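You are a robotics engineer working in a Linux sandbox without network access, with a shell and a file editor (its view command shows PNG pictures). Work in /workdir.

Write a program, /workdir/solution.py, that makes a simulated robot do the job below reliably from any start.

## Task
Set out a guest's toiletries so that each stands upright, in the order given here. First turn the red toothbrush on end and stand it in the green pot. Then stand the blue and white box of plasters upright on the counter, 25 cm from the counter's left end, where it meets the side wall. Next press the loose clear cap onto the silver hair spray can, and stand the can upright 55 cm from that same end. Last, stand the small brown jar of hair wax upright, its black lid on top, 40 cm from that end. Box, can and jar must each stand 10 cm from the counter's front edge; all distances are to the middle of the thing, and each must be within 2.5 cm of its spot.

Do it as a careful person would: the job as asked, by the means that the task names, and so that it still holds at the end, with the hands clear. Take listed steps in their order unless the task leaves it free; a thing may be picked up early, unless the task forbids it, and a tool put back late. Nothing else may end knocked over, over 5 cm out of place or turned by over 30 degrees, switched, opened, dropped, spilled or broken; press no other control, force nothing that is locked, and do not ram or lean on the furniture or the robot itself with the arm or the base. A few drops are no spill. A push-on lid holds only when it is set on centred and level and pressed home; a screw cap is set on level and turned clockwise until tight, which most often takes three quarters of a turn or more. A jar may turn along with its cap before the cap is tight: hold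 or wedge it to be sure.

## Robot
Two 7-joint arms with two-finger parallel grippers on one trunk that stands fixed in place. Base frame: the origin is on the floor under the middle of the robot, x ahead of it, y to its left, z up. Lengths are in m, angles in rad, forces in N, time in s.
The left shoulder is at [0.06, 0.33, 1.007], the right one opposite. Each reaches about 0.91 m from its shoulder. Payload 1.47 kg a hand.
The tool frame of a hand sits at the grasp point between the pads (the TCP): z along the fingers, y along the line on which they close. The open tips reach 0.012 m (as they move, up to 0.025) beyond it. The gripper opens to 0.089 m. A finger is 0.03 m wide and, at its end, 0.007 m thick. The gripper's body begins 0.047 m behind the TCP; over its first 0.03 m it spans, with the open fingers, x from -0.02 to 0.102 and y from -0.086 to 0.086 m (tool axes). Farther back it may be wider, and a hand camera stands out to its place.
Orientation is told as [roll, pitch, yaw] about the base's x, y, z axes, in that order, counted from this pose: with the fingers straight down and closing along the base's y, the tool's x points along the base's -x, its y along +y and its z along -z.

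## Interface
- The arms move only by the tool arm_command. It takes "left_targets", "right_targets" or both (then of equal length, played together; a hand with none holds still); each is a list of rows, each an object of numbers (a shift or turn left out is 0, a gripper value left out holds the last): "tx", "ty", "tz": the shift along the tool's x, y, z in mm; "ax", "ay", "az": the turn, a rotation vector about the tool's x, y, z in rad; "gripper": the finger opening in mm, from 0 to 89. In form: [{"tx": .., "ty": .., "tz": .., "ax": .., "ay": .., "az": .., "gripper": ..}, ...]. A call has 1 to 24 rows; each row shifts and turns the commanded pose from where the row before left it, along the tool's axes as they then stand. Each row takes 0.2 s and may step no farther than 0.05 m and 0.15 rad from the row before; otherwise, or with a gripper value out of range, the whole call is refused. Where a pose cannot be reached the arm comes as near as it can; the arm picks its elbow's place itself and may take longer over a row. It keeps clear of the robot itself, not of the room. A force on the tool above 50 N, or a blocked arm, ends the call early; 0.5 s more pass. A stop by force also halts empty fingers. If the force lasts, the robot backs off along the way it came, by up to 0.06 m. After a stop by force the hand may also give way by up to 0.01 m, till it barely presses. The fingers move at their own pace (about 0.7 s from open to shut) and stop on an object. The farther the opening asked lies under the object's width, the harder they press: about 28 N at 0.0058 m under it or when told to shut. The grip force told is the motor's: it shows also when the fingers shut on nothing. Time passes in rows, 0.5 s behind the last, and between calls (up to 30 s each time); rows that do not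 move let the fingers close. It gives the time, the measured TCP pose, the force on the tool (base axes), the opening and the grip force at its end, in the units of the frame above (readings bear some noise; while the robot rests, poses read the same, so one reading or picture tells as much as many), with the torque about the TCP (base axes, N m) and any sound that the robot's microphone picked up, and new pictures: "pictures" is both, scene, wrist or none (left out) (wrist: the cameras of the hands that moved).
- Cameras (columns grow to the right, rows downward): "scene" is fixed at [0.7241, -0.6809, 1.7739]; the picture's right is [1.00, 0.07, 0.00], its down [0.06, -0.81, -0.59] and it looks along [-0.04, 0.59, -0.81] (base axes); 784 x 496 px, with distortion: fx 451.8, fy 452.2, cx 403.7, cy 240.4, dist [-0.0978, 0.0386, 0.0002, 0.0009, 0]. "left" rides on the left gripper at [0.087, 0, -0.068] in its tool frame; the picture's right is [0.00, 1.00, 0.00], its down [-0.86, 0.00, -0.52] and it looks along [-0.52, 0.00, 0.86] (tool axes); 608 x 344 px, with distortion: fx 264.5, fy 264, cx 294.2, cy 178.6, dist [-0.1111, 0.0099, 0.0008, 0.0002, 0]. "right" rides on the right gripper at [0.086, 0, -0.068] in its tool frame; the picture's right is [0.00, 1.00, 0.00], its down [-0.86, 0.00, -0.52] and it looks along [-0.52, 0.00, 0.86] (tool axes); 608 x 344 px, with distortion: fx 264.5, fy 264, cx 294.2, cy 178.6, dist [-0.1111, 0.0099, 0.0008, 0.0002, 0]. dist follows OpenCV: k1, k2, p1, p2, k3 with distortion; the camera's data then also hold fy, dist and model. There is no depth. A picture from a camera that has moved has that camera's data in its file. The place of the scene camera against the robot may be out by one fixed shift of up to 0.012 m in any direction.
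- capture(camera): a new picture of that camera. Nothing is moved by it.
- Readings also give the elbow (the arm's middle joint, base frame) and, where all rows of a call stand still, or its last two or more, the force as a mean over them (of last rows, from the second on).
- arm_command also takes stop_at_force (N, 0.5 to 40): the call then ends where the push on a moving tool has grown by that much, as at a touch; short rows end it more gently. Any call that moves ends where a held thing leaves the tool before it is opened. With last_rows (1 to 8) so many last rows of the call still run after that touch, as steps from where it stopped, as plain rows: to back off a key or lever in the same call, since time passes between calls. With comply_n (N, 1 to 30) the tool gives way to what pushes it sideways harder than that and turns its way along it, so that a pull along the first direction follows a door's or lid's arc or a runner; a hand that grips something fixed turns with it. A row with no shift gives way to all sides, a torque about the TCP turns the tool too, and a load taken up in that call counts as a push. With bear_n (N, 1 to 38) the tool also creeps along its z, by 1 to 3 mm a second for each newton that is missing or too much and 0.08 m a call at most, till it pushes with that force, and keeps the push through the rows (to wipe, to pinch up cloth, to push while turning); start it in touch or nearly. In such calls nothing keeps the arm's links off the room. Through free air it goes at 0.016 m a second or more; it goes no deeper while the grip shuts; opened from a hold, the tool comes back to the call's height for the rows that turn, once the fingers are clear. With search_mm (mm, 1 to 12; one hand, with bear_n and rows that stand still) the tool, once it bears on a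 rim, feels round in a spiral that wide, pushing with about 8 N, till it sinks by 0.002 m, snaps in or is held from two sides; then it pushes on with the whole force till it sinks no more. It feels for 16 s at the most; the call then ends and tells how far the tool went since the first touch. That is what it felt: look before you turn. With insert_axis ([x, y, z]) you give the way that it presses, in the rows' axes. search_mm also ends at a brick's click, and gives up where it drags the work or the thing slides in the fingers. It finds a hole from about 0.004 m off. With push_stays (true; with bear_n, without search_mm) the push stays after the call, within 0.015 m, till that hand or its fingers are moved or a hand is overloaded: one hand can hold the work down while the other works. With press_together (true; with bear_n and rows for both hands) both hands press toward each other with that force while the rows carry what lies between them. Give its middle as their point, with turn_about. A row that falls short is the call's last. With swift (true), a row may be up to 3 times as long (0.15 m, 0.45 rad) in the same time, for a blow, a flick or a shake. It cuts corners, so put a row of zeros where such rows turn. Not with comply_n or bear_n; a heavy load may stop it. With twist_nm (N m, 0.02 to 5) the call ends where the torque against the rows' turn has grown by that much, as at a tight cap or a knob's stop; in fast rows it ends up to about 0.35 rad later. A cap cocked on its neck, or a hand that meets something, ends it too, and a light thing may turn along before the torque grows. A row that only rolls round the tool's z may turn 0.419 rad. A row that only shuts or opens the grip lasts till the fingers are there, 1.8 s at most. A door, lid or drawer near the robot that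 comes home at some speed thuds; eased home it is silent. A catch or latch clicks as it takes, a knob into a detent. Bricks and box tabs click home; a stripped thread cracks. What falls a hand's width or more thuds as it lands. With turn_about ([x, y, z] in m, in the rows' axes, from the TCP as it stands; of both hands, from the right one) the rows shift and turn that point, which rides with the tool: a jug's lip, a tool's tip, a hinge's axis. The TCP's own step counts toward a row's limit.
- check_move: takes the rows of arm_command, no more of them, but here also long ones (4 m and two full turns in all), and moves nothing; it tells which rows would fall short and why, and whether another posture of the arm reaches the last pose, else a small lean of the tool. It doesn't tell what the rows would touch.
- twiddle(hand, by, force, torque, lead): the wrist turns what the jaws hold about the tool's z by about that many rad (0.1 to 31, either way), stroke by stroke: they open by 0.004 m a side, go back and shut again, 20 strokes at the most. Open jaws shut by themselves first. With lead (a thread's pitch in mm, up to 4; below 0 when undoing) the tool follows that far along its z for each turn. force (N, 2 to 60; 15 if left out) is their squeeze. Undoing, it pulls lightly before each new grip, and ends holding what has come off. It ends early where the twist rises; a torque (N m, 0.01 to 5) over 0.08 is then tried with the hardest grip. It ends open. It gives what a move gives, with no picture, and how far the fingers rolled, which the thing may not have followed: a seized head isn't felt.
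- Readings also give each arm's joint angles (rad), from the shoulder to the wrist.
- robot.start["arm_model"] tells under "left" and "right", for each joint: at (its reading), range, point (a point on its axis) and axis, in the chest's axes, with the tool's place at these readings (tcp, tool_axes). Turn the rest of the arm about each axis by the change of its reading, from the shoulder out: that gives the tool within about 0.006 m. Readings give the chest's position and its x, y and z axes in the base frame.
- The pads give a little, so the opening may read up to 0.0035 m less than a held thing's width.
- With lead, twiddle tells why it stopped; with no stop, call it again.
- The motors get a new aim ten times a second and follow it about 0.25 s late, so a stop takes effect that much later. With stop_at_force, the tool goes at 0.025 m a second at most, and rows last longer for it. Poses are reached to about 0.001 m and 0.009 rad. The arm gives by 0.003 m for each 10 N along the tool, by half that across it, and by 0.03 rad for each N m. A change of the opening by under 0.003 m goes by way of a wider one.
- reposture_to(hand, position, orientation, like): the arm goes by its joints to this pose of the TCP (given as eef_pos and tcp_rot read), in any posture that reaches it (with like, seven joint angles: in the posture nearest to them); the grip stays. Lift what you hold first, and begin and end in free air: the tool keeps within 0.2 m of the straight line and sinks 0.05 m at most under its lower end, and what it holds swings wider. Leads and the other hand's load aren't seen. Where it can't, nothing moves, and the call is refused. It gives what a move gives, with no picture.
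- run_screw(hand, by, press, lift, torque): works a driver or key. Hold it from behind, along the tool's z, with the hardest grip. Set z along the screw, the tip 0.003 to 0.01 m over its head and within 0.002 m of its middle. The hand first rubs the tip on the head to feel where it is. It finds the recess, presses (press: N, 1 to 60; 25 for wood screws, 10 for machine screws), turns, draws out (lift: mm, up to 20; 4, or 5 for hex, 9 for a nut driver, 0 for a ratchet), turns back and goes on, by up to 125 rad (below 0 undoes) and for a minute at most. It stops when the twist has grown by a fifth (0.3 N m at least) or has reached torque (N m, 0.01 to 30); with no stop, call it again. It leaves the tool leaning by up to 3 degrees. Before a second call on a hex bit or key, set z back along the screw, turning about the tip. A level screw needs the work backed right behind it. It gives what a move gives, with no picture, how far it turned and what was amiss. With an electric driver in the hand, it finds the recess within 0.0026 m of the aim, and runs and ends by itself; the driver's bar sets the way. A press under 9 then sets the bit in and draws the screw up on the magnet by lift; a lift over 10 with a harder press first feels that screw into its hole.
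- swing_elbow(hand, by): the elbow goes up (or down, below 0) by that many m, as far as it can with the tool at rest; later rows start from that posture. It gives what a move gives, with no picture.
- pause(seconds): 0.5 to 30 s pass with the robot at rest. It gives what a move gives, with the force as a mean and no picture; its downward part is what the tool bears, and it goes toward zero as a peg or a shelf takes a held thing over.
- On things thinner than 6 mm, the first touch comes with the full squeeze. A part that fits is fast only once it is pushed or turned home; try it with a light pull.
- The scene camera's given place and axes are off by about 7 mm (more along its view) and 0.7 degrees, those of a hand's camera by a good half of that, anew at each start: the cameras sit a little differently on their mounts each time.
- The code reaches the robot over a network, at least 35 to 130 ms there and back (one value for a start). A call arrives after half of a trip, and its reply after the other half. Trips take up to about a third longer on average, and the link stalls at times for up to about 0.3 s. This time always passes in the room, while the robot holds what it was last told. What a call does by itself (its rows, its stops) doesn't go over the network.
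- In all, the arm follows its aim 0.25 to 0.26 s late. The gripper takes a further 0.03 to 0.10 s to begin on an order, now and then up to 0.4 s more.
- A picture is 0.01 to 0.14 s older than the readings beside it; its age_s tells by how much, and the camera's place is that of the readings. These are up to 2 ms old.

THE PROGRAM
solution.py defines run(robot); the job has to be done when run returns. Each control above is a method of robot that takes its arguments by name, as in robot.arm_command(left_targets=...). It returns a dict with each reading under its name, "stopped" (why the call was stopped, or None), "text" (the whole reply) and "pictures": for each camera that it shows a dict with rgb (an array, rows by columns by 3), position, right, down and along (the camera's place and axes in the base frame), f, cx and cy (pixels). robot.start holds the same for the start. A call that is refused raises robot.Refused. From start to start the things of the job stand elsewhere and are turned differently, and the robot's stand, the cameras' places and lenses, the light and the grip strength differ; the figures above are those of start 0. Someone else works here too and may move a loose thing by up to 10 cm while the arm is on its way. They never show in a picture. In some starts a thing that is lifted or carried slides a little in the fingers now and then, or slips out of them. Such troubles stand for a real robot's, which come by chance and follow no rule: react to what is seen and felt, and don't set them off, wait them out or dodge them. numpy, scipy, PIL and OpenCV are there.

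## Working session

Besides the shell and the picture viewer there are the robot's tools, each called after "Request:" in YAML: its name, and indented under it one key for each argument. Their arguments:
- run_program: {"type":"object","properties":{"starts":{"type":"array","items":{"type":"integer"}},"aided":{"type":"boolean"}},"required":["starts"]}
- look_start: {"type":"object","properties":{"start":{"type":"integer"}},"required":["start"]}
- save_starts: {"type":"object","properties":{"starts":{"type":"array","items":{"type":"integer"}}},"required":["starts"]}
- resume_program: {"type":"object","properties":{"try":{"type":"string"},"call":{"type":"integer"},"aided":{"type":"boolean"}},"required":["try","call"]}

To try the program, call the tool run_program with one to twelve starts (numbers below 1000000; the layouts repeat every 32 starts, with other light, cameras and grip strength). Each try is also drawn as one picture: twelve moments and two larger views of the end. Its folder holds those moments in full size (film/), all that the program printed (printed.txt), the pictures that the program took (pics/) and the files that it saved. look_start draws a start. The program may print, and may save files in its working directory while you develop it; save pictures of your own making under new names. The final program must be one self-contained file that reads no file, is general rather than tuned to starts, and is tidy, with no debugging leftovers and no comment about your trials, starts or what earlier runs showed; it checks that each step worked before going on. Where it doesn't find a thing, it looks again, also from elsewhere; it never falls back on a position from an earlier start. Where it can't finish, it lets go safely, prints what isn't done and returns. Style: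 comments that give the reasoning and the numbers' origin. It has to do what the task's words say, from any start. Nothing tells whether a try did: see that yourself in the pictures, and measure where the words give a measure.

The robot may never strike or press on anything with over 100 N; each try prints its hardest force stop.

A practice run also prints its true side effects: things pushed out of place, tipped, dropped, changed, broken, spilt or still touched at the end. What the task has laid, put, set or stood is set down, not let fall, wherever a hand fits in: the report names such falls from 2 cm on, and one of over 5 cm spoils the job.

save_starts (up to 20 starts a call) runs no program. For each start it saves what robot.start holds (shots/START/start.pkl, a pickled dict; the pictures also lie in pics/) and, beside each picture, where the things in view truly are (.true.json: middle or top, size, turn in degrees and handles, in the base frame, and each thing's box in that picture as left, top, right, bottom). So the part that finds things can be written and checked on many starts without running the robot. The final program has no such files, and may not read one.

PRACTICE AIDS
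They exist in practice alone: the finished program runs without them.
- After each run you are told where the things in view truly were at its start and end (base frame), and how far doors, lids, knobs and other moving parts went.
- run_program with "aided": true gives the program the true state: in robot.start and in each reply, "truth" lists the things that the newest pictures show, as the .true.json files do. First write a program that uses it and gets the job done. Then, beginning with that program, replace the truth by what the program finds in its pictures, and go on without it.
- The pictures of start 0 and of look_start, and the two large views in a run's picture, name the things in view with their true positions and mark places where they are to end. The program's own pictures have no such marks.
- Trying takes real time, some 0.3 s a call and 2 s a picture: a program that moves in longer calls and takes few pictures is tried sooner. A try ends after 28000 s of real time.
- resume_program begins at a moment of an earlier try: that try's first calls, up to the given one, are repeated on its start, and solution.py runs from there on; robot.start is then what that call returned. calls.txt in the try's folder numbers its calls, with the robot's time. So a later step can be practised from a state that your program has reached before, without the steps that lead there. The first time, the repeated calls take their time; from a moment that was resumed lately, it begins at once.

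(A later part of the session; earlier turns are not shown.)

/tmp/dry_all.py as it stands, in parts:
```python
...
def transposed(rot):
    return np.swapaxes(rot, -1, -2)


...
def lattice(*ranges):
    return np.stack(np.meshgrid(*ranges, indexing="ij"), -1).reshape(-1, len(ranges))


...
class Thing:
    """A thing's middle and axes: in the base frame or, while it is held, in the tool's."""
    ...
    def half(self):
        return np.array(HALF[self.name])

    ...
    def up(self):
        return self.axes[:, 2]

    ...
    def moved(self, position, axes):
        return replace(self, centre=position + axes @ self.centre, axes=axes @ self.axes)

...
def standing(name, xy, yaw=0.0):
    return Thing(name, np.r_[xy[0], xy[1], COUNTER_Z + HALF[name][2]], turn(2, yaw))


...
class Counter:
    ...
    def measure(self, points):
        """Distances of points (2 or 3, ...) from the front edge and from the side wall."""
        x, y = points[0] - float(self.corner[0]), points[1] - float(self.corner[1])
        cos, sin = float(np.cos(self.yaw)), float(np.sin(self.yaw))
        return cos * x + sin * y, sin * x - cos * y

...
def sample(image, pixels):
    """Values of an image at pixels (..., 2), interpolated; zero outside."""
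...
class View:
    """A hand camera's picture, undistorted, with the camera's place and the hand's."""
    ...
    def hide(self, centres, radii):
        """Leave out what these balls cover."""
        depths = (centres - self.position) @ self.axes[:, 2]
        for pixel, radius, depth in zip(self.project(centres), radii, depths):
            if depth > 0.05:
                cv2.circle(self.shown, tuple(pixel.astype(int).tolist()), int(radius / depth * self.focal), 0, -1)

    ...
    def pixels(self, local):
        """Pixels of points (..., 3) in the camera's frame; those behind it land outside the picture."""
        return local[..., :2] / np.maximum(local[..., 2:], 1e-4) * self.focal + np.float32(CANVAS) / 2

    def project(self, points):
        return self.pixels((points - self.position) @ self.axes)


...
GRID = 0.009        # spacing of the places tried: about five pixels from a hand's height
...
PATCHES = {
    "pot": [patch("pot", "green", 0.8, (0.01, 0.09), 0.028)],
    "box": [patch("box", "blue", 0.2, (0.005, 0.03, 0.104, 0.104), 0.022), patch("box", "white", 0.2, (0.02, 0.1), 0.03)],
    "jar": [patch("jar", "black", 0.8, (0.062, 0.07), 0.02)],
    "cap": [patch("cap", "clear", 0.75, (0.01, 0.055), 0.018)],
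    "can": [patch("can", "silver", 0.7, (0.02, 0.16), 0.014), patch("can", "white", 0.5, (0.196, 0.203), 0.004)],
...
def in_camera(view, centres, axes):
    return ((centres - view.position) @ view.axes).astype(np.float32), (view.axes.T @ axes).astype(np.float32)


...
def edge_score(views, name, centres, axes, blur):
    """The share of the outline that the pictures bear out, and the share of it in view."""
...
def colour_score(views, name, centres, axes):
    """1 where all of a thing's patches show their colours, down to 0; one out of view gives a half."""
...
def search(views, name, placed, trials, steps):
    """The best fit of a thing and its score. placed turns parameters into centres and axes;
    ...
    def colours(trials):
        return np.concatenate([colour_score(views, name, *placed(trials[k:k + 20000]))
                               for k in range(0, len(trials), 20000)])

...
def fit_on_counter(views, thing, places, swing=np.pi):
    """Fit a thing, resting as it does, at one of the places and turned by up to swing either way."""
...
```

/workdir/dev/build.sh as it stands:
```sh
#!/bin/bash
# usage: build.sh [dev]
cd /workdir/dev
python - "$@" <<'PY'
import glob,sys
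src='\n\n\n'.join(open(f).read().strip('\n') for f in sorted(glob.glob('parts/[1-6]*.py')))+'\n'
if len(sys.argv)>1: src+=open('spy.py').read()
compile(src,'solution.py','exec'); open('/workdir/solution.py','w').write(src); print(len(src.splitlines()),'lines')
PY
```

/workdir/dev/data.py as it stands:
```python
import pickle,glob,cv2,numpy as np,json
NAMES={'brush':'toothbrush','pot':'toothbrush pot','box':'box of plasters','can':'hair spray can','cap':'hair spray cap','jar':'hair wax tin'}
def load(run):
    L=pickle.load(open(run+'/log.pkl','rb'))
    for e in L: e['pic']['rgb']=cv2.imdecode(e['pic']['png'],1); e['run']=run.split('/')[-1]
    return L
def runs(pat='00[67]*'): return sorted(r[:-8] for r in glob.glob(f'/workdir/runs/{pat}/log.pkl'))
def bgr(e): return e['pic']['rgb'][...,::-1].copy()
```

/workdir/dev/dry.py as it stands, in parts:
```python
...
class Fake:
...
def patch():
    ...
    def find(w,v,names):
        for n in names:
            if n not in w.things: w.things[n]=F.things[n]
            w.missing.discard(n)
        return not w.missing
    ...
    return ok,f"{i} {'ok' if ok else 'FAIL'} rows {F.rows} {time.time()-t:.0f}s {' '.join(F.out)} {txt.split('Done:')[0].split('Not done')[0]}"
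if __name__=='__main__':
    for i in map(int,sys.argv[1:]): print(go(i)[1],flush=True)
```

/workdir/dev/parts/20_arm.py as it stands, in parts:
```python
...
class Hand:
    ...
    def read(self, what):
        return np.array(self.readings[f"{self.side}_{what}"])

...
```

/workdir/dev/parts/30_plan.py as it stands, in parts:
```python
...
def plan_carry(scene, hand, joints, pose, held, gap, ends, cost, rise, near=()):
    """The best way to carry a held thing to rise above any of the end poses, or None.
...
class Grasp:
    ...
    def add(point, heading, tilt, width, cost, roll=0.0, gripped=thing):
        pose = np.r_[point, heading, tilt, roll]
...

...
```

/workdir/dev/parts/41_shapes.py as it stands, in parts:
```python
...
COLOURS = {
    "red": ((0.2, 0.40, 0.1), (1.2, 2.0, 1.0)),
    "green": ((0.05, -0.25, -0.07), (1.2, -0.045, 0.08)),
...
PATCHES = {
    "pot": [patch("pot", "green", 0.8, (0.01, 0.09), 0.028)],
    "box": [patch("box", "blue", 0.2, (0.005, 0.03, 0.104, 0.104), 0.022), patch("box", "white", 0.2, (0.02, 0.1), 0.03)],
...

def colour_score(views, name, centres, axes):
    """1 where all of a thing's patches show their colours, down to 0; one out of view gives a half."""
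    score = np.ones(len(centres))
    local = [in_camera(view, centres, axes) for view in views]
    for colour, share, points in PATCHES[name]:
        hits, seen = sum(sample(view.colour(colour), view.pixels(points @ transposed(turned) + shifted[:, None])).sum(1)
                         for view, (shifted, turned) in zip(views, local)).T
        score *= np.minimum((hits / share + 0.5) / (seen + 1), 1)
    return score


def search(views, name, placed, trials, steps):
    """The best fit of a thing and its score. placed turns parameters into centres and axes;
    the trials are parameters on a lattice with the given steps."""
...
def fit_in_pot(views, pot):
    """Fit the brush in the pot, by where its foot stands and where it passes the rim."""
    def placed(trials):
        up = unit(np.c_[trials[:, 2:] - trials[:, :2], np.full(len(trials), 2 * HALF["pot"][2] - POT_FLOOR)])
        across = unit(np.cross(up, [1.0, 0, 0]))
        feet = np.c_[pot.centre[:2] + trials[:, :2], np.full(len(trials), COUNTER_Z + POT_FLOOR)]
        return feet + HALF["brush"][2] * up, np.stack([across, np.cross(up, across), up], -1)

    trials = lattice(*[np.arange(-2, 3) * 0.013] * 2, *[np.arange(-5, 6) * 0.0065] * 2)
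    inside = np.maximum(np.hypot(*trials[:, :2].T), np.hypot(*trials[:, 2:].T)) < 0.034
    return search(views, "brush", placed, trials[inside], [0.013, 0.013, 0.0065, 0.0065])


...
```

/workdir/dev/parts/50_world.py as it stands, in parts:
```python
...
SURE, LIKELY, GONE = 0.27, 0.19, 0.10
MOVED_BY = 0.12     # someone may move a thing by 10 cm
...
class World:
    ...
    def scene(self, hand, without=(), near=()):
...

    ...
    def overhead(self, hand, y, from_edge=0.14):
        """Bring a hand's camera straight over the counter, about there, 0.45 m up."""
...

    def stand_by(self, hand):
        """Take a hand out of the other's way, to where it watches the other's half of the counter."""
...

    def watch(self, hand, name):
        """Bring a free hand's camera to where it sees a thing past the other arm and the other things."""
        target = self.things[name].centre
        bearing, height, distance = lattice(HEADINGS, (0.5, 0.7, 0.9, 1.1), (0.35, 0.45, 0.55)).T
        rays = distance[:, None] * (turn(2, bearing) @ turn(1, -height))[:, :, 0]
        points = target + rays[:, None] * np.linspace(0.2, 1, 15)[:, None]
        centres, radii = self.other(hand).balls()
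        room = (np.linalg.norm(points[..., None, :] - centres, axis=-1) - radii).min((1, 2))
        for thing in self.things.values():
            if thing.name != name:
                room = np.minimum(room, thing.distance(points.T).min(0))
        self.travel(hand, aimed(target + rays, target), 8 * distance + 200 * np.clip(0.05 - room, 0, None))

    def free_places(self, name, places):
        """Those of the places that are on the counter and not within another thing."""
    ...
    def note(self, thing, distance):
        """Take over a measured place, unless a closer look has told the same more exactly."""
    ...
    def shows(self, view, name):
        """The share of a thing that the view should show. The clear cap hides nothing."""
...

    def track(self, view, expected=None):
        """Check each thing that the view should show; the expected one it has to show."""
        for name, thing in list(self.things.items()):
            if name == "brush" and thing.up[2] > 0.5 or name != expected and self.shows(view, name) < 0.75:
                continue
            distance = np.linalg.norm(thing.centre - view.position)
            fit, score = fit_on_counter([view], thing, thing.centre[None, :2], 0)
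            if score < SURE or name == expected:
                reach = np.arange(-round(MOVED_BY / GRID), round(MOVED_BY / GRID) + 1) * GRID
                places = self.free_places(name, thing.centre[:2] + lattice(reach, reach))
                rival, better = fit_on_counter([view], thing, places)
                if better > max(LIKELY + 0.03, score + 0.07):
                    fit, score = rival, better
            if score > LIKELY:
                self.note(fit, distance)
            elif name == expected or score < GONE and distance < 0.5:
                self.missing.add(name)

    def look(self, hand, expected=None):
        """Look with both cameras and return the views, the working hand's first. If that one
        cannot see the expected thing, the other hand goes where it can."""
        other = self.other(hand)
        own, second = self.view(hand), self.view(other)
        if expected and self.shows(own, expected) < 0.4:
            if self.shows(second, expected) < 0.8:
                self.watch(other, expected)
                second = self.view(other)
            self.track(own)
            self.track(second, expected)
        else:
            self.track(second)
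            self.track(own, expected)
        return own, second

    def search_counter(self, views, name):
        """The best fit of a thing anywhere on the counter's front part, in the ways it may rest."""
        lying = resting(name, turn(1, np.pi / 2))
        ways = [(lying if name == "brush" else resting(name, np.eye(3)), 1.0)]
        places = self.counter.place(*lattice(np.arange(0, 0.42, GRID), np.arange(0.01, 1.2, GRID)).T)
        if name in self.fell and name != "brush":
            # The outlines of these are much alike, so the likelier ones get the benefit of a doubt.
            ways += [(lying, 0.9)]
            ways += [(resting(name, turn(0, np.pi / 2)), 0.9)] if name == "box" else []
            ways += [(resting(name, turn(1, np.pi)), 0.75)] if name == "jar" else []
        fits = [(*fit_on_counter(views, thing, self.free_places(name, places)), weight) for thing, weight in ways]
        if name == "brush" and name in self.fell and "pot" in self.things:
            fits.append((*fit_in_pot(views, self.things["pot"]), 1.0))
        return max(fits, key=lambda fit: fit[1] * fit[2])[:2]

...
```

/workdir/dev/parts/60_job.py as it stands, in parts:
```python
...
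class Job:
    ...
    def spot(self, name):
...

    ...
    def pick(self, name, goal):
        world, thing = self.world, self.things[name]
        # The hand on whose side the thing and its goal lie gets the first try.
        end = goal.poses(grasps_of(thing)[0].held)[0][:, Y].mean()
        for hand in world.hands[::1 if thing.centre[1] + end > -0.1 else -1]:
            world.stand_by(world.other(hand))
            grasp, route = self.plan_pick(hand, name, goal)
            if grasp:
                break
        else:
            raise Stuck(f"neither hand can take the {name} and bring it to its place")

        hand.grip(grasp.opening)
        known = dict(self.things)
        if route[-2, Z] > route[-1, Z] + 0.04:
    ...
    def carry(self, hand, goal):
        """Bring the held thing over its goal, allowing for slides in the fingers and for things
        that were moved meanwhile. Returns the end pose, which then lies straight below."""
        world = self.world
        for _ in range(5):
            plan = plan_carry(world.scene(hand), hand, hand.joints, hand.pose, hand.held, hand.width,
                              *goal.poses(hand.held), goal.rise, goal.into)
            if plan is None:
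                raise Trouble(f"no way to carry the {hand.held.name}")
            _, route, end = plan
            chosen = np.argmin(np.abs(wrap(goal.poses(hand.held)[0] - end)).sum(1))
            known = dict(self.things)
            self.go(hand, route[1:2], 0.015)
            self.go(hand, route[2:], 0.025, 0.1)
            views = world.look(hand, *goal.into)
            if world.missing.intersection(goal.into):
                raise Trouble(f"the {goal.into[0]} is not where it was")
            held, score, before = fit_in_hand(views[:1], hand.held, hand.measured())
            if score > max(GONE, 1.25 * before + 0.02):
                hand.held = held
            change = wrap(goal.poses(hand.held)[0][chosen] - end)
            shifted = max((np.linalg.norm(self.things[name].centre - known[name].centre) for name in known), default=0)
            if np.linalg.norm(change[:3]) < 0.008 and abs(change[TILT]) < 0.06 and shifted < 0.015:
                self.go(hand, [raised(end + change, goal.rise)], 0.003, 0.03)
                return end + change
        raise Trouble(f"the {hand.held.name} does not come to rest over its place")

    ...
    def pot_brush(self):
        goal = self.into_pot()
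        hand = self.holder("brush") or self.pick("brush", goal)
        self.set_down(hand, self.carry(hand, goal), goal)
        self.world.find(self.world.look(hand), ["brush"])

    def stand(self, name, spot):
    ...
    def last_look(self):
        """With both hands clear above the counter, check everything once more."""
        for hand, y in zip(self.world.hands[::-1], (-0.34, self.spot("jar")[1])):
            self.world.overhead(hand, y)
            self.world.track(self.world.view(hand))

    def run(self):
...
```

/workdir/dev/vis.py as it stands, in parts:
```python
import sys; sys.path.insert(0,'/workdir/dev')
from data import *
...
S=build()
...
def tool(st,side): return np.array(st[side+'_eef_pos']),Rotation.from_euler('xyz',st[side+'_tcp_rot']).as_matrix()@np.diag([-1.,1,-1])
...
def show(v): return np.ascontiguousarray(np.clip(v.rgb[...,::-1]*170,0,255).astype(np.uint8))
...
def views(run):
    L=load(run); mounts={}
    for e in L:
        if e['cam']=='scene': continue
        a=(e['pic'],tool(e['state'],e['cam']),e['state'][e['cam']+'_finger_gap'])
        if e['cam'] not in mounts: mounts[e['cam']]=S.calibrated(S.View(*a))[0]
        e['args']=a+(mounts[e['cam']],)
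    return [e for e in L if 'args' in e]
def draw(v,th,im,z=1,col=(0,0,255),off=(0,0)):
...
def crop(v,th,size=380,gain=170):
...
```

```bash
cd /workdir/dev && cat > lv.py <<'EOF'
# helpers to view logged pictures of new-style runs
import sys,pickle,numpy as np,cv2
sys.path.insert(0,'/workdir/dev')
from vis import *
_L={}
def log(run):
    if run not in _L: _L[run]=pickle.load(open(glob.glob(f'/workdir/runs/{run}/log.pkl')[0],'rb'))
    return _L[run]
def V(run,i):
    L=log(run); e=L[i]; c=e['cam']; p=dict(e['pic']); p['rgb']=cv2.imdecode(p['png'],1)
    m=(e.get('mounts') or L[-1]['mounts'])[c]
    v=S.View(p,tool(e['state'],c),e['state'][c+'_finger_gap'],m)
    if 'balls' in e: v.hide(*e['balls']['left' if c=='right' else 'right'])
    v.e=e; v.things={t[0]:S.Thing(*t) for t in e.get('things',[])}
    v.held={s:S.Thing(*t).moved(*tool(e['state'],s)) for s,t in e.get('held',{}).items() if t}
    return v
def sheet(ims,cols,out):
    h,w=ims[0].shape[:2]; ims=[cv2.resize(i,(w,h)) for i in ims]
    while len(ims)%cols: ims.append(np.zeros_like(ims[0]))
    cv2.imwrite(out,np.vstack([np.hstack(ims[k:k+cols]) for k in range(0,len(ims),cols)]))
if __name__=='__main__':
    ims=[]
    for a in sys.argv[1:]:
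        run,idx=a.split(':')
        for i in map(int,idx.split(',')):
            v=V(run,i); im=show(v); im[v.shown<.5]=im[v.shown<.5]*.8+[40,0,0]
            for t in v.things.values(): draw(v,t,im,col=(0,200,0))
            for t in v.held.values(): draw(v,t,im,col=(0,255,255))
            cv2.putText(im,f'{run[-9:]} {i} {v.e["cam"]}',(10,20),0,.6,(0,255,255),2); ims.append(im)
    sheet(ims,2,'/tmp/v.png')
EOF
python lv.py 011_start41:10,12,17,18 011_start42:10,12
```

```text
(no output)
```

View /tmp/v.png

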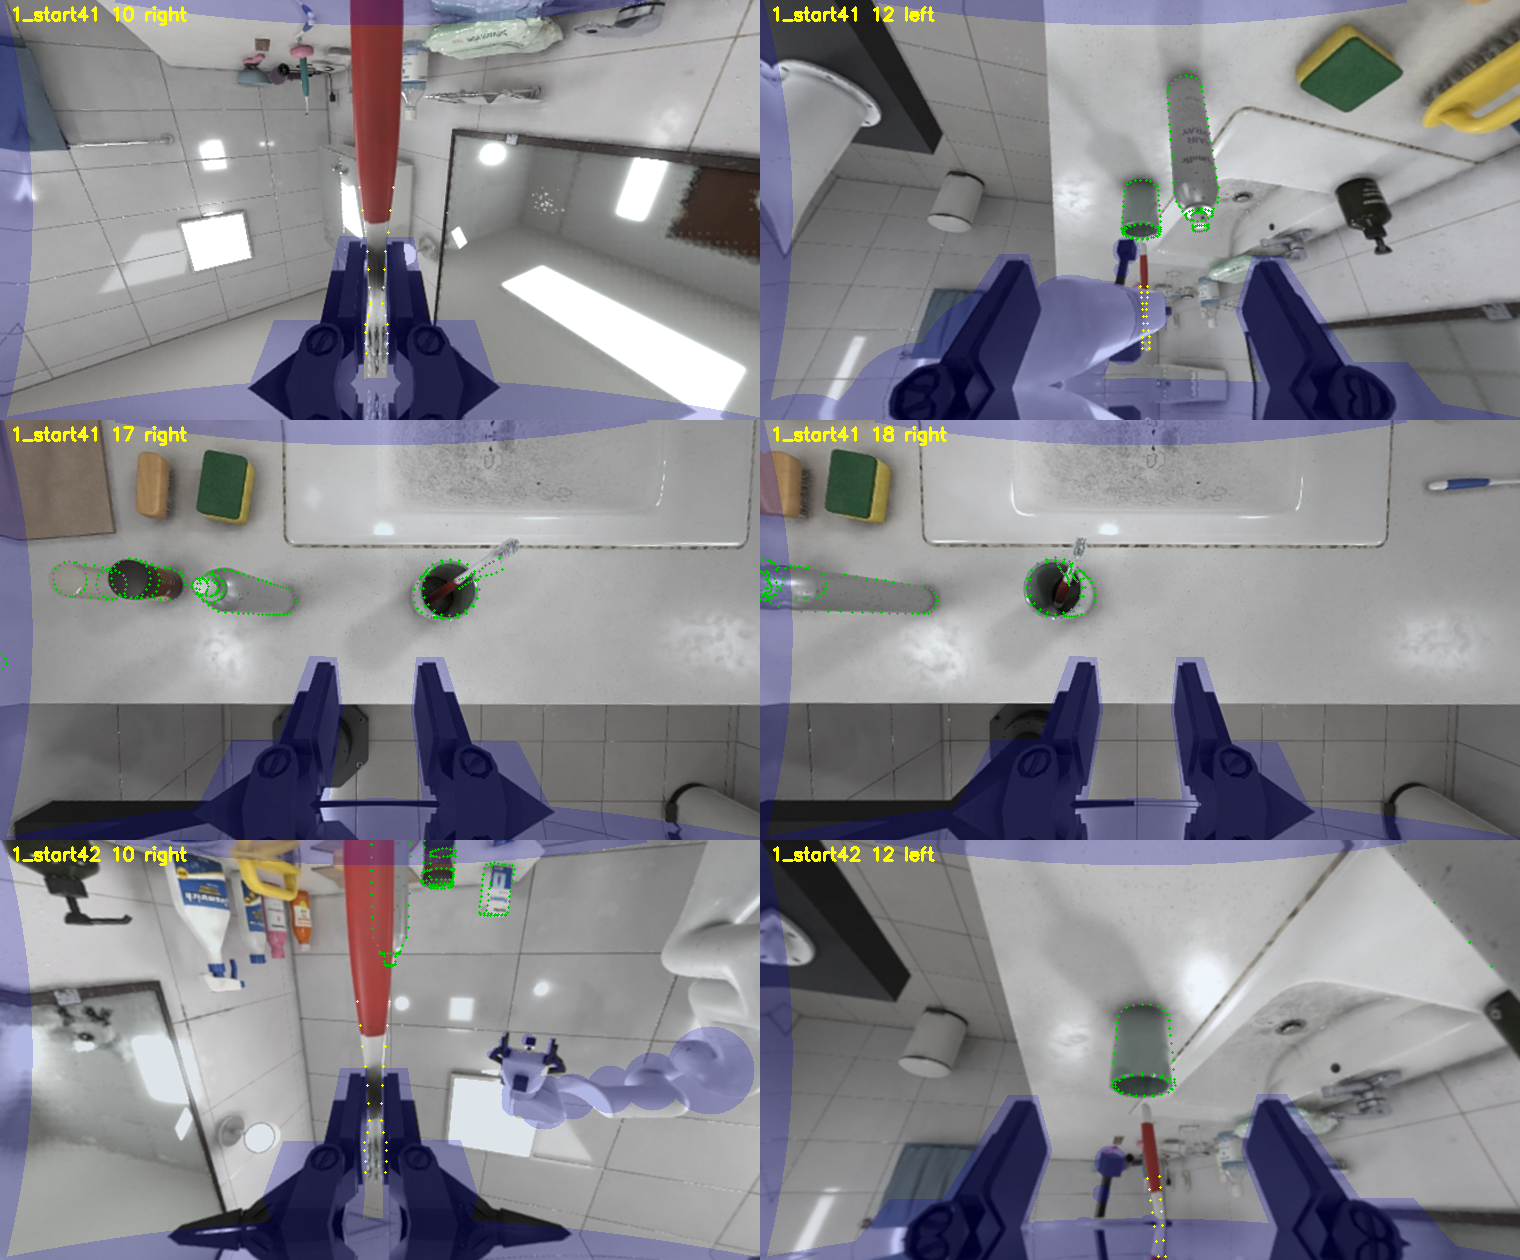

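```bash
cd /workdir/dev && cat > t1.py <<'EOF'
from lv import *
ims=[]
for i in (2,17,18,19,20,21):
    v=V('011_start41',i); pot=S.standing('pot',[.613,-.362])
    e=S.edge_score([v],'pot',pot.centre[None],pot.axes[None],.6); c=S.colour_score([v],'pot',pot.centre[None],pot.axes[None])
    f,s=S.fit_on_counter([v],pot,pot.centre[None,:2],0)
    e=S.edge_score([v],'pot',f.centre[None],f.axes[None],.6); c=S.colour_score([v],'pot',f.centre[None],f.axes[None])
    px=v.project(f.centre+S.PATCHES['pot'][0][2]); print(i,'edge',e[0].round(2),'col',c.round(2)); print(np.round(S.sample(v.colours,px).T,2))
    im=crop(v,f,380,230); ims.append(im)
    p=v.project(f.centre+[0,0,.05]).astype(int); w=v.colours[p[1]-25:p[1]+25,p[0]-25:p[0]+25].reshape(-1,3); r=w[w[:,1]>.2]; print('   red',len(r),len(r) and np.percentile(r,[10,50,90],axis=0).T.round(2).tolist())
sheet(ims,3,'/tmp/v.png')
EOF
python t1.py
```

```text
2 edge [0.24] col [0.46]
[[ 0.16  0.5   0.21  0.2   0.41  0.1   0.24  0.24  0.19  0.42  0.09  0.18]
 [-0.05 -0.07  0.01 -0.05 -0.07 -0.03 -0.    0.   -0.01 -0.04 -0.03 -0.08]
 [ 0.08 -0.01  0.06  0.05  0.    0.1   0.04  0.06  0.11  0.    0.16  0.02]]
   red 0 0
17 edge [0.28] col [0.4]
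[[ 0.12  0.86  0.06  0.19  0.38  0.25  0.11  0.23  0.14  0.22  0.25  0.19]
 [-0.03 -0.05 -0.02 -0.01 -0.07  0.45  0.36 -0.01 -0.   -0.08 -0.05  0.01]
 [ 0.11 -0.02  0.17  0.06  0.02  0.3   0.25  0.1   0.14  0.04  0.07  0.06]]
   red 356 [[0.12, 0.18, 0.29], [0.26, 0.58, 0.87], [0.2, 0.34, 0.47]]
18 edge [0.37] col [0.8]
[[ 0.78  0.21  0.93  0.16  0.46  0.36  0.16  0.23  0.25  0.39  0.22  0.3 ]
 [-0.02 -0.05 -0.06 -0.06 -0.08 -0.02 -0.06 -0.05 -0.1  -0.02 -0.   -0.07]
 [-0.01  0.03 -0.02  0.07 -0.02  0.03  0.05  0.04 -0.02  0.01  0.08  0.03]]
   red 247 [[0.13, 0.19, 0.3], [0.25, 0.48, 0.8], [0.19, 0.3, 0.44]]
19 edge [0.26] col [0.42]
[[ 1.03  0.17  1.05  0.34  0.13  0.91  0.26  0.09  0.46  0.23  1.05  0.08]
 [-0.01  0.06 -0.02 -0.05  0.   -0.06 -0.06 -0.   -0.08  0.   -0.02 -0.01]
 [-0.    0.09 -0.01 -0.    0.14 -0.03  0.01  0.16 -0.01  0.11 -0.01  0.11]]
   red 176 [[0.15, 0.2, 0.31], [0.25, 0.44, 0.79], [0.18, 0.27, 0.42]]
20 edge [0.3] col [0.66]
[[ 0.25  0.9   0.09  0.13  0.9   0.35  0.11  0.12  0.24  0.11  0.27  0.26]
 [ 0.91 -0.04 -0.03 -0.05 -0.05  0.69 -0.07 -0.06 -0.07  0.34 -0.06 -0.09]
 [ 0.49 -0.01  0.13  0.08 -0.01  0.37  0.04  0.08  0.05  0.2   0.01 -0.  ]]
   red 377 [[0.11, 0.18, 0.3], [0.3, 0.69, 0.9], [0.21, 0.39, 0.48]]
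21 edge [0.38] col [0.81]
[[ 0.84  0.76  0.13  0.72  0.72  0.5   0.67  0.23  0.76  0.23  0.97  0.17]
 [-0.02 -0.06  0.6  -0.05 -0.08 -0.1  -0.08 -0.11 -0.08 -0.09 -0.02  0.3 ]
 [-0.   -0.01  0.37 -0.   -0.02 -0.02 -0.02  0.01 -0.02  0.03 -0.01  0.22]]
   red 241 [[0.17, 0.21, 0.33], [0.27, 0.63, 0.83], [0.2, 0.36, 0.44]]
```

View /tmp/v.png

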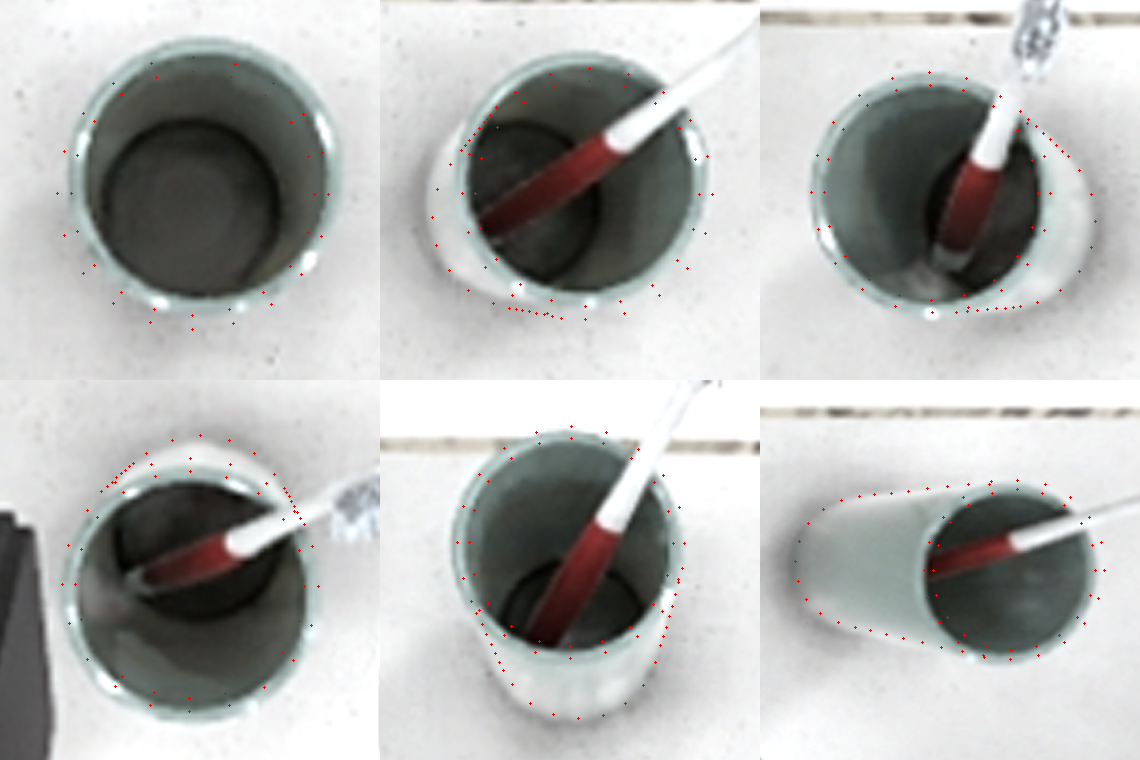

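```bash
cd /workdir/dev && cat t_joint.py; cat t_find.py; cat mkset.py
```

```text
from vis import *
import time,sys
src=open('t_find.py').read(); exec(src[src.index('def glob_search'):src.index('bad=[]')])
D=dataset(); G={}
for e in D:
    if e['note'] in('start','survey'): G.setdefault(e['run'],[]).append(e)
R={}
for k,(run,es) in enumerate(G.items()):
    if k%2!=int(sys.argv[1]): continue
    if 'shot' not in run: es=es+G['shot%d'%(int(run.split('start')[1])%32)]
    vs=[view(e) for e in es]; T=es[-1]['truth']; c=truth_counter(T); f,s=S.find_counter(vs)
    line=f'{run} edge/wall {np.round((f.corner-c.corner)*1000)} yaw {f.yaw:.3f} s {s:.2f}'
    for n in NAMES:
        th=thing_of(n,T); g,s=glob_search(vs,n,c); err=np.linalg.norm(g.centre-th.centre)*1000; s2=glob_search(vs,n,c,th.centre[:2])[1]
        R.setdefault(n,[]).append((err,s,s2))
        if err>8 or s<1.3*s2: line+=f' | {n} err {err:.0f} s {s:.2f} f {s2:.2f}'
    print(line)
for n in R:
    a=np.array(R[n]); p=lambda x,q:np.round(np.percentile(x,q),2).tolist(); print(n,'err',p(a[:,0],[50,90]),'s',p(a[:,1],[0,10,50]),'false',p(a[:,2],[50,90,100]))
from vis import *
import time,sys
D=dataset(); names=sys.argv[1].split(','); R={}
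def glob_search(vs,n,c,excl=None):
    base=S.Thing(n,np.r_[0,0,S.COUNTER_Z+0.005],S.turn(1,np.pi/2)) if n=='brush' else S.standing(n,[0,0])
    m=S.lattice(c.corner[0]+np.arange(0,.4,.009),c.corner[1]-np.arange(0.01,1.1,.009))
    if excl is not None: m=m[np.linalg.norm(m[:,:2]-excl,axis=1)>.045]
    return S.fit_on_counter(vs,base,m,np.pi if n=='brush' else np.pi/2)
bad=[]
for k,e in enumerate(D):
    if k%int(sys.argv[2]): continue
    v=view(e); c=truth_counter(e['truth'])
    for n in names:
        if n not in e['rest']: continue
        th=thing_of(n,e['truth']); es,vis=S.edge_score([v],n,th.centre[None],th.axes[None],.6)
        if vis[0]<.7: continue
        t=time.time(); f,s=glob_search([v],n,c); t=time.time()-t; err=np.linalg.norm(f.centre-th.centre)*1000
        s2=glob_search([v],n,c,th.centre[:2])[1]; col=S.colour_score([v],n,th.centre[None],th.axes[None])[0]
        R.setdefault(n,[]).append((err,s,s2,col,t,np.linalg.norm(th.centre-v.position)))
        if err>8 or s<s2*1.3: print(k,e['run'],e['note'],n,'err %.1f s %.2f false %.2f col %.2f vis %.2f d %.2f'%(err,s,s2,col,vis[0],R[n][-1][-1]))
for n in R:
    a=np.array(R[n]); ok=a[:,0]<8; p=lambda x,q:np.round(np.percentile(x,q),2).tolist()
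    print(n,len(a),'ok',ok.sum(),'err',p(a[ok,0],[50,90,100]),'near',p(a[ok&(a[:,5]<.3),0],[50,90,100]) if (ok&(a[:,5]<.3)).any() else '','score',p(a[ok,1],[0,10,50]),'false',p(a[:,2],[50,90,100]),'t',p(a[:,4],50))
# all hand views with calibrated mounts and the things that stand at rest in them
from vis import *
out=[]
for i in range(32):
    st=start(i); T=start_truth(i)
    for side in('left','right'):
        a=(st['pictures'][side],tool(st,side),st[side+'_finger_gap']); m,s=S.calibrated(S.View(*a))
        p=dict(a[0]); p['png']=cv2.imencode('.png',p.pop('rgb'))[1]
        out.append(dict(run=f'shot{i}',note='start',cam=side,args=(p,)+a[1:]+(m,),truth=T,cal=s,rest=list(NAMES),held=None))
print('cal',np.round(np.sort([o['cal'] for o in out]),2)[[0,1,2,32,-1]])
for r in runs('0*'):
    try: L=views(r)
    except Exception as ex: print(r,ex); continue
    last=L[0]['truth']
    for e in L:
        if not e['note']: continue
        p=dict(e['args'][0]); p.pop('rgb'); n=e['note'].split()
        held=n[1] if n[0] in('lifted','carried') else 'cap' if n[0] in('on','pressed') else None
        rest=[k for k in NAMES if NAMES[k] in e['fresh'] and k!=held]
        T=e['truth']; capped=NAMES['cap'] in T and abs(T[NAMES['cap']]['centre'][2]-.997)<.002 and held!='cap'
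        if capped or held=='can':
            rest=[k for k in rest if k not in('can','cap')]+(['capped'] if held!='can' and 'can' in rest else [])
            if held=='can': held='capped'
        if 'brush' in rest and T[NAMES['brush']]['centre'][2]>.83: rest.remove('brush')
        rest=[k for k in rest if k=='brush' or abs(T[NAMES['can' if k=='capped' else k]].get('tilt',0))<3]
        out.append(dict(run=e['run'],note=e['note'],cam=e['cam'],args=(p,)+e['args'][1:],truth=T,rest=rest,held=held))
pickle.dump(out,open('set.pkl','wb')); print(len(out))
```

```bash
cd /workdir/dev && export OMP_NUM_THREADS=1 OPENBLAS_NUM_THREADS=1 && cat > ed.py <<'EOF'
def sub(f,a,b,n=1):
    f=F(f); s=open(f).read(); assert s.count(a)>=1,(f,a); open(f,'w').write(s.replace(a,b,n))
def cut(f,a,b,new):
    f=F(f); s=open(f).read(); i=s.index(a); j=s.index(b,i) if b else len(s); open(f,'w').write(s[:i]+new+s[j:])
def F(f):
    import glob
    return glob.glob(f'/workdir/dev/parts/{f}_*.py')[0] if isinstance(f,int) else f
EOF
python - <<'EOF'
from ed import *
sub(41,'"red": ((0.2, 0.40, 0.1)','"red": ((0.1, 0.40, 0.1)')
sub(41,'patch("pot", "green", 0.8,','patch("pot", "green", 0.55,')
cut(41,'def colour_score','def search','''def colour_score(views, name, centres, axes):
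    """1 where all of a thing's patches show their colours, down to 0. Its first patch has to be
    in view; any other that is not gives a half."""
    score = np.ones(len(centres))
    local = [in_camera(view, centres, axes) for view in views]
    for k, (colour, share, points) in enumerate(PATCHES[name]):
        hits, seen = sum(sample(view.colour(colour), view.pixels(points @ transposed(turned) + shifted[:, None])).sum(1)
                         for view, (shifted, turned) in zip(views, local)).T
        score *= np.minimum((hits / share + 0.5) / (seen + 1) if k else (hits / share + 0.2) / np.maximum(seen, 4), 1)
    return score


''')
sub(41,'''    return search(views, "brush", placed, trials[inside], [0.013, 0.013, 0.0065, 0.0065])
''','''    brush, score = search(views, "brush", placed, trials[inside], [0.013, 0.013, 0.0065, 0.0065])
    return brush, 2 * score     # the pot hides half of it
''')
cut(50,'    def track(','    def search_counter','''    def track(self, view, expected=None):
        """Check each thing that the view should show, and the expected one if it shows part of it.
        Returns the names of those that are borne out."""
        seen = set()
        for name, thing in list(self.things.items()):
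            shown = self.shows(view, name)
            if name == "brush" and thing.up[2] > 0.5 or shown < (0.3 if name == expected else 0.75):
                continue
            distance = np.linalg.norm(thing.centre - view.position)
            fit, score = fit_on_counter([view], thing, thing.centre[None, :2], 0)
            if score < SURE or name == expected:
                reach = np.arange(-round(MOVED_BY / GRID), round(MOVED_BY / GRID) + 1) * GRID
                places = self.free_places(name, thing.centre[:2] + lattice(reach, reach))
                rival, better = fit_on_counter([view], thing, places)
                if better > max(LIKELY + 0.03, score + 0.07):
                    fit, score = rival, better
            if score > LIKELY:
                self.note(fit, distance)
                seen.add(name)
            elif score < GONE and shown > 0.75 and 0.2 < distance < 0.5:
                self.missing.add(name)
        return seen

    def look(self, hand, expected=None):
        """Look with both cameras and return the views, the working hand's first. If neither
        bears out the expected thing, the other hand goes where it has a better view."""
        other = self.other(hand)
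        own, second = self.view(hand), self.view(other)
        seen = self.track(second) | self.track(own, expected)
        if expected and expected not in seen:
            self.watch(other, expected)
            second = self.view(other)
            if expected not in self.track(second, expected):
                self.missing.add(expected)
        return own, second

''')
sub(50,'(0.35, 0.45, 0.55)).T','(0.45, 0.55, 0.38)).T')
sub(50,'8 * distance + 200','20 * np.abs(distance - 0.47) + 200')
sub(60,'''        self.world.find(self.world.look(hand), ["brush"])
''','''        self.see_into_pot(hand)

    def see_into_pot(self, hand):
        """The red handle in the pot shows only from above."""
        world, pot = self.world, self.things["pot"].centre
        world.stand_by(world.other(hand))
        world.overhead(hand, pot[1], world.counter.measure(pot)[0])
        view = world.view(hand)
        world.track(view, "pot")
        world.find([view], ["brush"])
''')
sub(60,'''            plan = plan_carry(world.scene(hand), hand, hand.joints''','''            world.stand_by(world.other(hand))
            plan = plan_carry(world.scene(hand), hand, hand.joints''')
sub(60,'''            if score > max(GONE, 1.25 * before + 0.02):''','''            if score > max(GONE, 1.25 * before + 0.02) and False:''')
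sub(60,'''        for hand, y in zip(self.world.hands[::-1], (-0.34, self.spot("jar")[1])):
            self.world.overhead(hand, y)
            self.world.track(self.world.view(hand))
''','''        world, (left, right) = self.world, self.world.hands
        self.see_into_pot(right)
        world.stand_by(right)
        world.overhead(left, self.spot("jar")[1])
        view = world.view(left)
        world.missing |= {"box", "capped", "jar"} - world.track(view)
''')
EOF
(python t_joint.py 0 > /tmp/a.txt & python t_joint.py 1 > /tmp/b.txt; wait); grep -h '|\|err \[' /tmp/a.txt /tmp/b.txt | cut -c1-200; ./build.sh dev
```

```text
shot0 edge/wall [-0. -0.] yaw 0.003 s 0.21 | brush err 10 s 0.30 f 0.15
shot2 edge/wall [ 5. -0.] yaw -0.017 s 0.09 | brush err 9 s 0.41 f 0.29
shot4 edge/wall [ 2. -9.] yaw -0.003 s 0.10 | brush err 13 s 0.28 f 0.22
shot6 edge/wall [ 0. -2.] yaw 0.000 s 0.21 | brush err 9 s 0.46 f 0.28
shot8 edge/wall [-7. -0.] yaw -0.002 s 0.26 | brush err 11 s 0.33 f 0.19
shot10 edge/wall [-4. -3.] yaw -0.004 s 0.11 | brush err 8 s 0.34 f 0.17
shot22 edge/wall [-2.  1.] yaw 0.004 s 0.20 | brush err 14 s 0.37 f 0.24
shot26 edge/wall [-1.  1.] yaw -0.007 s 0.21 | brush err 9 s 0.44 f 0.24 | box err 1 s 0.32 f 0.28
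shot28 edge/wall [ 0. -3.] yaw -0.005 s 0.21 | cap err 137 s 0.19 f 0.19
007_start38 edge/wall [1. 2.] yaw -0.002 s 0.33 | brush err 9 s 0.43 f 0.27
007_start40 edge/wall [-1.  1.] yaw 0.003 s 0.31 | brush err 8 s 0.39 f 0.19
brush err [6.7, 10.93] s [0.2, 0.28, 0.37] false [0.19, 0.27, 0.29]
pot err [3.14, 5.28] s [0.3, 0.33, 0.38] false [0.07, 0.11, 0.12]
box err [1.97, 4.01] s [0.26, 0.27, 0.31] false [0.14, 0.17, 0.28]
can err [1.85, 3.56] s [0.25, 0.29, 0.32] false [0.16, 0.2, 0.22]
cap err [2.08, 5.26] s [0.19, 0.25, 0.31] false [0.14, 0.16, 0.19]
jar err [2.1, 4.55] s [0.29, 0.35, 0.41] false [0.04, 0.07, 0.07]
shot1 edge/wall [ -2. 266.] yaw -0.003 s 0.21 | brush err 13 s 0.31 f 0.19
shot11 edge/wall [-1.  5.] yaw 0.000 s 0.27 | brush err 3 s 0.18 f 0.15
shot19 edge/wall [ -1. -10.] yaw -0.001 s 0.07 | brush err 14 s 0.25 f 0.11
shot25 edge/wall [-6. -2.] yaw 0.002 s 0.22 | brush err 10 s 0.33 f 0.13
shot27 edge/wall [2. 4.] yaw -0.015 s 0.18 | brush err 10 s 0.35 f 0.28
shot29 edge/wall [-1.  0.] yaw 0.000 s 0.06 | can err 504 s 0.16 f 0.16
shot31 edge/wall [ 2. -5.] yaw -0.003 s 0.07 | brush err 10 s 0.49 f 0.19
007_start33 edge/wall [1. 1.] yaw 0.000 s 0.27 | brush err 9 s 0.39 f 0.20
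brush err [3.38, 10.73] s [0.18, 0.24, 0.35] false [0.16, 0.2, 0.28]
pot err [2.21, 3.8] s [0.3, 0.35, 0.38] false [0.07, 0.09, 0.11]
box err [1.51, 3.45] s [0.28, 0.3, 0.32] false [0.14, 0.17, 0.19]
can err [1.37, 3.64] s [0.16, 0.28, 0.31] false [0.16, 0.18, 0.2]
cap err [1.76, 3.61] s [0.16, 0.22, 0.29] false [0.14, 0.16, 0.19]
jar err [1.74, 3.32] s [0.16, 0.19, 0.41] false [0.03, 0.06, 0.11]
1749 lines
```

Request:
run_program:
  starts: [41,42,43,44]
  aided: true

```text
start 41: the program ran to its end; ended at 288 s after 132 calls; force stops 1, the hardest at 65 N; side effects: none; picture: runs/012_start41/film.png
truly, at the start (base frame, m): toothbrush middle [0.498, -0.327, 0.824], turned -74.0 degrees; toothbrush pot top [0.613, -0.361, 0.822], turned -141.0 degrees; box of plasters middle [0.482, 0.391, 0.868], turned -40.0 degrees; short counter top [0.815, 0.17, 0.816], turned -90.0 degrees; hair spray can middle [0.606, -0.11, 0.91], turned -179.0 degrees; hair wax tin middle [0.63, 0.08, 0.85], turned -90.0 degrees; spray button middle [0.606, -0.11, 1.013], slid to -0.0 (shut 0.0, open 0.003); wax tin lid middle [0.63, 0.08, 0.88], turned -90.0 degrees; hair spray cap middle [0.63, 0.18, 0.846], turned -90.0 degrees
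truly, at the end (base frame, m): toothbrush middle [0.636, -0.371, 0.916], turned -26.0 degrees; toothbrush pot top [0.613, -0.361, 0.822], turned -141.0 degrees; box of plasters middle [0.531, 0.243, 0.868], turned -90.0 degrees; short counter top [0.815, 0.17, 0.816], turned -90.0 degrees; hair spray can middle [0.51, -0.185, 0.91], turned -147.0 degrees; hair wax tin middle [0.63, 0.08, 0.85], turned -90.0 degrees; spray button middle [0.51, -0.185, 1.013], slid to -0.0 (shut 0.0, open 0.003); hair spray cap middle [0.51, -0.185, 0.997], turned -41.0 degrees; toothbrush pot middle [0.613, -0.361, 0.866], turned -141.0 degrees; wax tin lid middle [0.63, 0.08, 0.88], turned -90.0 degrees; sponge middle [0.78, -0.03, 0.832]; nail brush middle [0.78, 0.08, 0.833], turned -5.0 degrees
truly, parts that move: spray button slides from 0 (shut) to 3 (open) mm: -0 at the start, -0 to -0 on the way, -0 at the end; left cupboard door turns from 0 (shut) to 95 (open) degrees: 0 at the start, 0 to 0 on the way, 0 at the end; soap pump slides from 0 (shut) to 15 (open) mm: -0 at the start, -0 to -0 on the way, -0 at the end; top towel drawer slides from 0 (shut) to 400 (open) mm: 0 at the start, 0 to 0 on the way, 0 at the end; second towel drawer slides from 0 (shut) to 400 (open) mm: 0 at the start, 0 to 0 on the way, 0 at the end
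Starting anew, as the brush did not come down on its place.
Starting anew, as the left arm was stopped: the arm fell short.
Starting anew, as no way to carry the cap.
Starting anew, as no way to carry the cap.
Starting anew, as no way to carry the cap.
Starting anew, as no way to carry the cap.
Starting anew, as no way to carry the cap.
Starting anew, as no way to carry the cap.
Starting anew, as no way to carry the cap.
Starting anew, as no way to carry the cap.
Starting anew, as no way to carry the cap.
Stopped: too many attempts to press the cap onto the can. Not done: press the cap onto the can; stand the can on its spot; stand the jar on its spot.
['missing pot', 'missing pot']

start 42: the program ran to its end; ended at 203 s after 94 calls; force stops 1, the hardest at 59 N; side effects: none; picture: runs/012_start42/film.png
truly, at the start (base frame, m): toothbrush middle [0.421, -0.072, 0.824], turned 91.0 degrees; toothbrush pot top [0.556, -0.305, 0.822], turned -171.0 degrees; box of plasters middle [0.454, 0.41, 0.868], turned -40.0 degrees; short counter top [0.765, 0.27, 0.816], turned -90.0 degrees; hair spray can middle [0.621, -0.022, 0.91], turned 98.0 degrees; hair wax tin middle [0.58, 0.18, 0.85], turned -90.0 degrees; spray button middle [0.621, -0.022, 1.013], slid to -0.0 (shut 0.0, open 0.003); wax tin lid middle [0.58, 0.18, 0.88], turned -90.0 degrees; toothbrush pot middle [0.556, -0.305, 0.866], turned -171.0 degrees; hair spray cap middle [0.58, 0.28, 0.846], turned -90.0 degrees
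truly, at the end (base frame, m): toothbrush middle [0.566, -0.282, 0.915], turned 74.0 degrees; box of plasters middle [0.478, 0.337, 0.868], turned -90.0 degrees; short counter top [0.765, 0.27, 0.816], turned -90.0 degrees; hair spray can middle [0.518, -0.076, 0.91], turned 145.0 degrees; hair wax tin middle [0.58, 0.18, 0.85], turned -90.0 degrees; wax tin lid middle [0.58, 0.18, 0.88], turned -90.0 degrees; toothbrush pot middle [0.556, -0.305, 0.866], turned -171.0 degrees; spray button middle [0.518, -0.076, 1.013], slid to -0.0 (shut 0.0, open 0.003); hair spray cap middle [0.518, -0.076, 0.997], turned 140.0 degrees
truly, parts that move: spray button slides from 0 (shut) to 3 (open) mm: -0 at the start, -0 to -0 on the way, -0 at the end; top towel drawer slides from 0 (shut) to 400 (open) mm: 0 at the start, 0 to 0 on the way, 0 at the end; left cupboard door turns from 0 (shut) to 95 (open) degrees: 0 at the start, 0 to 0 on the way, 0 at the end; second towel drawer slides from 0 (shut) to 400 (open) mm: 0 at the start, 0 to 0 on the way, 0 at the end; soap pump slides from 0 (shut) to 15 (open) mm: -0 at the start, -0 to -0 on the way, -0 at the end
Starting anew, as the left arm was stopped: the arm fell short.
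Stopped: neither hand can take the cap and bring it to its place. Not done: press the cap onto the can; stand the can on its spot; stand the jar on its spot.
['missing jar,cap']

start 43: the program ran to its end; ended at 264 s after 146 calls; force stops 0; side effects: none; picture: runs/012_start43/film.png
truly, at the start (base frame, m): toothbrush middle [0.583, -0.316, 0.824], turned 121.0 degrees; toothbrush pot top [0.54, -0.142, 0.822], turned 129.0 degrees; box of plasters middle [0.481, 0.218, 0.868], turned -40.0 degrees; short counter top [0.765, 0.27, 0.816], turned -90.0 degrees; hair spray can middle [0.49, 0.115, 0.91], turned 143.0 degrees; hair wax tin middle [0.58, 0.18, 0.85], turned -90.0 degrees; spray button middle [0.49, 0.115, 1.013], slid to -0.0 (shut 0.0, open 0.003); toothbrush pot middle [0.54, -0.142, 0.866], turned 129.0 degrees; wax tin lid middle [0.58, 0.18, 0.88], turned -90.0 degrees; hair spray cap middle [0.58, 0.28, 0.846], turned -90.0 degrees
truly, at the end (base frame, m): toothbrush middle [0.527, -0.12, 0.916], turned 121.0 degrees; toothbrush pot top [0.54, -0.142, 0.822], turned 129.0 degrees; box of plasters middle [0.479, 0.332, 0.868], turned -90.0 degrees; short counter top [0.765, 0.27, 0.816], turned -90.0 degrees; hair spray can middle [0.479, 0.028, 0.91], turned 144.0 degrees; hair wax tin middle [0.479, 0.177, 0.85], turned -90.0 degrees; spray button middle [0.479, 0.028, 1.013], slid to -0.0 (shut 0.0, open 0.003); hair spray cap middle [0.479, 0.028, 0.997], turned -90.0 degrees; wax tin lid middle [0.479, 0.177, 0.88], turned -90.0 degrees; nail brush middle [0.73, 0.18, 0.833], turned -5.0 degrees; sponge middle [0.73, 0.07, 0.832]; toothbrush pot middle [0.54, -0.142, 0.866], turned 129.0 degrees
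truly, parts that move: spray button slides from 0 (shut) to 3 (open) mm: -0 at the start, -0 to -0 on the way, -0 at the end; drain stopper slides from 0 (shut) to 11 (open) mm: -0 at the start, -0 to -0 on the way, -0 at the end; left cupboard door turns from 0 (shut) to 95 (open) degrees: 0 at the start, 0 to 0 on the way, 0 at the end; soap pump slides from 0 (shut) to 15 (open) mm: -0 at the start, -0 to -0 on the way, -0 at the end; top towel drawer slides from 0 (shut) to 400 (open) mm: 0 at the start, 0 to 0 on the way, 0 at the end; second towel drawer slides from 0 (shut) to 400 (open) mm: 0 at the start, 0 to 0 on the way, 0 at the end
Starting anew, as the fingers missed the brush.
Done: the toothbrush stands in the pot, and box, capped can and jar stand on their spots.
['missing brush', 'missing pot']

start 44: the program ran to its end; ended at 224 s after 123 calls; force stops 0; side effects: none; picture: runs/012_start44/film.png
truly, at the start (base frame, m): toothbrush middle [0.498, -0.113, 0.824], turned 94.0 degrees; toothbrush pot top [0.636, -0.237, 0.822], turned -62.0 degrees; box of plasters middle [0.651, 0.391, 0.868], turned -40.0 degrees; short counter top [0.815, 0.27, 0.816], turned -90.0 degrees; hair spray can middle [0.54, 0.025, 0.91], turned 93.0 degrees; hair wax tin middle [0.63, 0.18, 0.85], turned -90.0 degrees; spray button middle [0.54, 0.025, 1.013], slid to -0.0 (shut 0.0, open 0.003); wax tin lid middle [0.63, 0.18, 0.88], turned -90.0 degrees
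truly, at the end (base frame, m): toothbrush middle [0.642, -0.221, 0.905], turned 71.0 degrees; toothbrush pot top [0.636, -0.237, 0.822], turned -62.0 degrees; box of plasters middle [0.529, 0.332, 0.868], turned -120.0 degrees; short counter top [0.815, 0.27, 0.816], turned -90.0 degrees; hair spray can middle [0.53, 0.032, 0.91], turned 93.0 degrees; hair wax tin middle [0.528, 0.18, 0.85], turned -120.0 degrees; spray button middle [0.53, 0.032, 1.013], slid to -0.0 (shut 0.0, open 0.003); hair spray cap middle [0.53, 0.032, 0.997], turned -101.0 degrees; wax tin lid middle [0.528, 0.18, 0.88], turned -120.0 degrees; nail brush middle [0.78, 0.18, 0.833], turned -5.0 degrees; sponge middle [0.78, 0.07, 0.832]
truly, parts that move: spray button slides from 0 (shut) to 3 (open) mm: -0 at the start, -0 to -0 on the way, -0 at the end; left cupboard door turns from 0 (shut) to 95 (open) degrees: 0 at the start, 0 to 0 on the way, 0 at the end; top towel drawer slides from 0 (shut) to 400 (open) mm: 0 at the start, 0 to 0 on the way, 0 at the end; soap pump slides from 0 (shut) to 15 (open) mm: -0 at the start, -0 to -0 on the way, -0 at the end; second towel drawer slides from 0 (shut) to 400 (open) mm: 0 at the start, 0 to 0 on the way, 0 at the end
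Done: the toothbrush stands in the pot, and box, capped can and jar stand on their spots.
```

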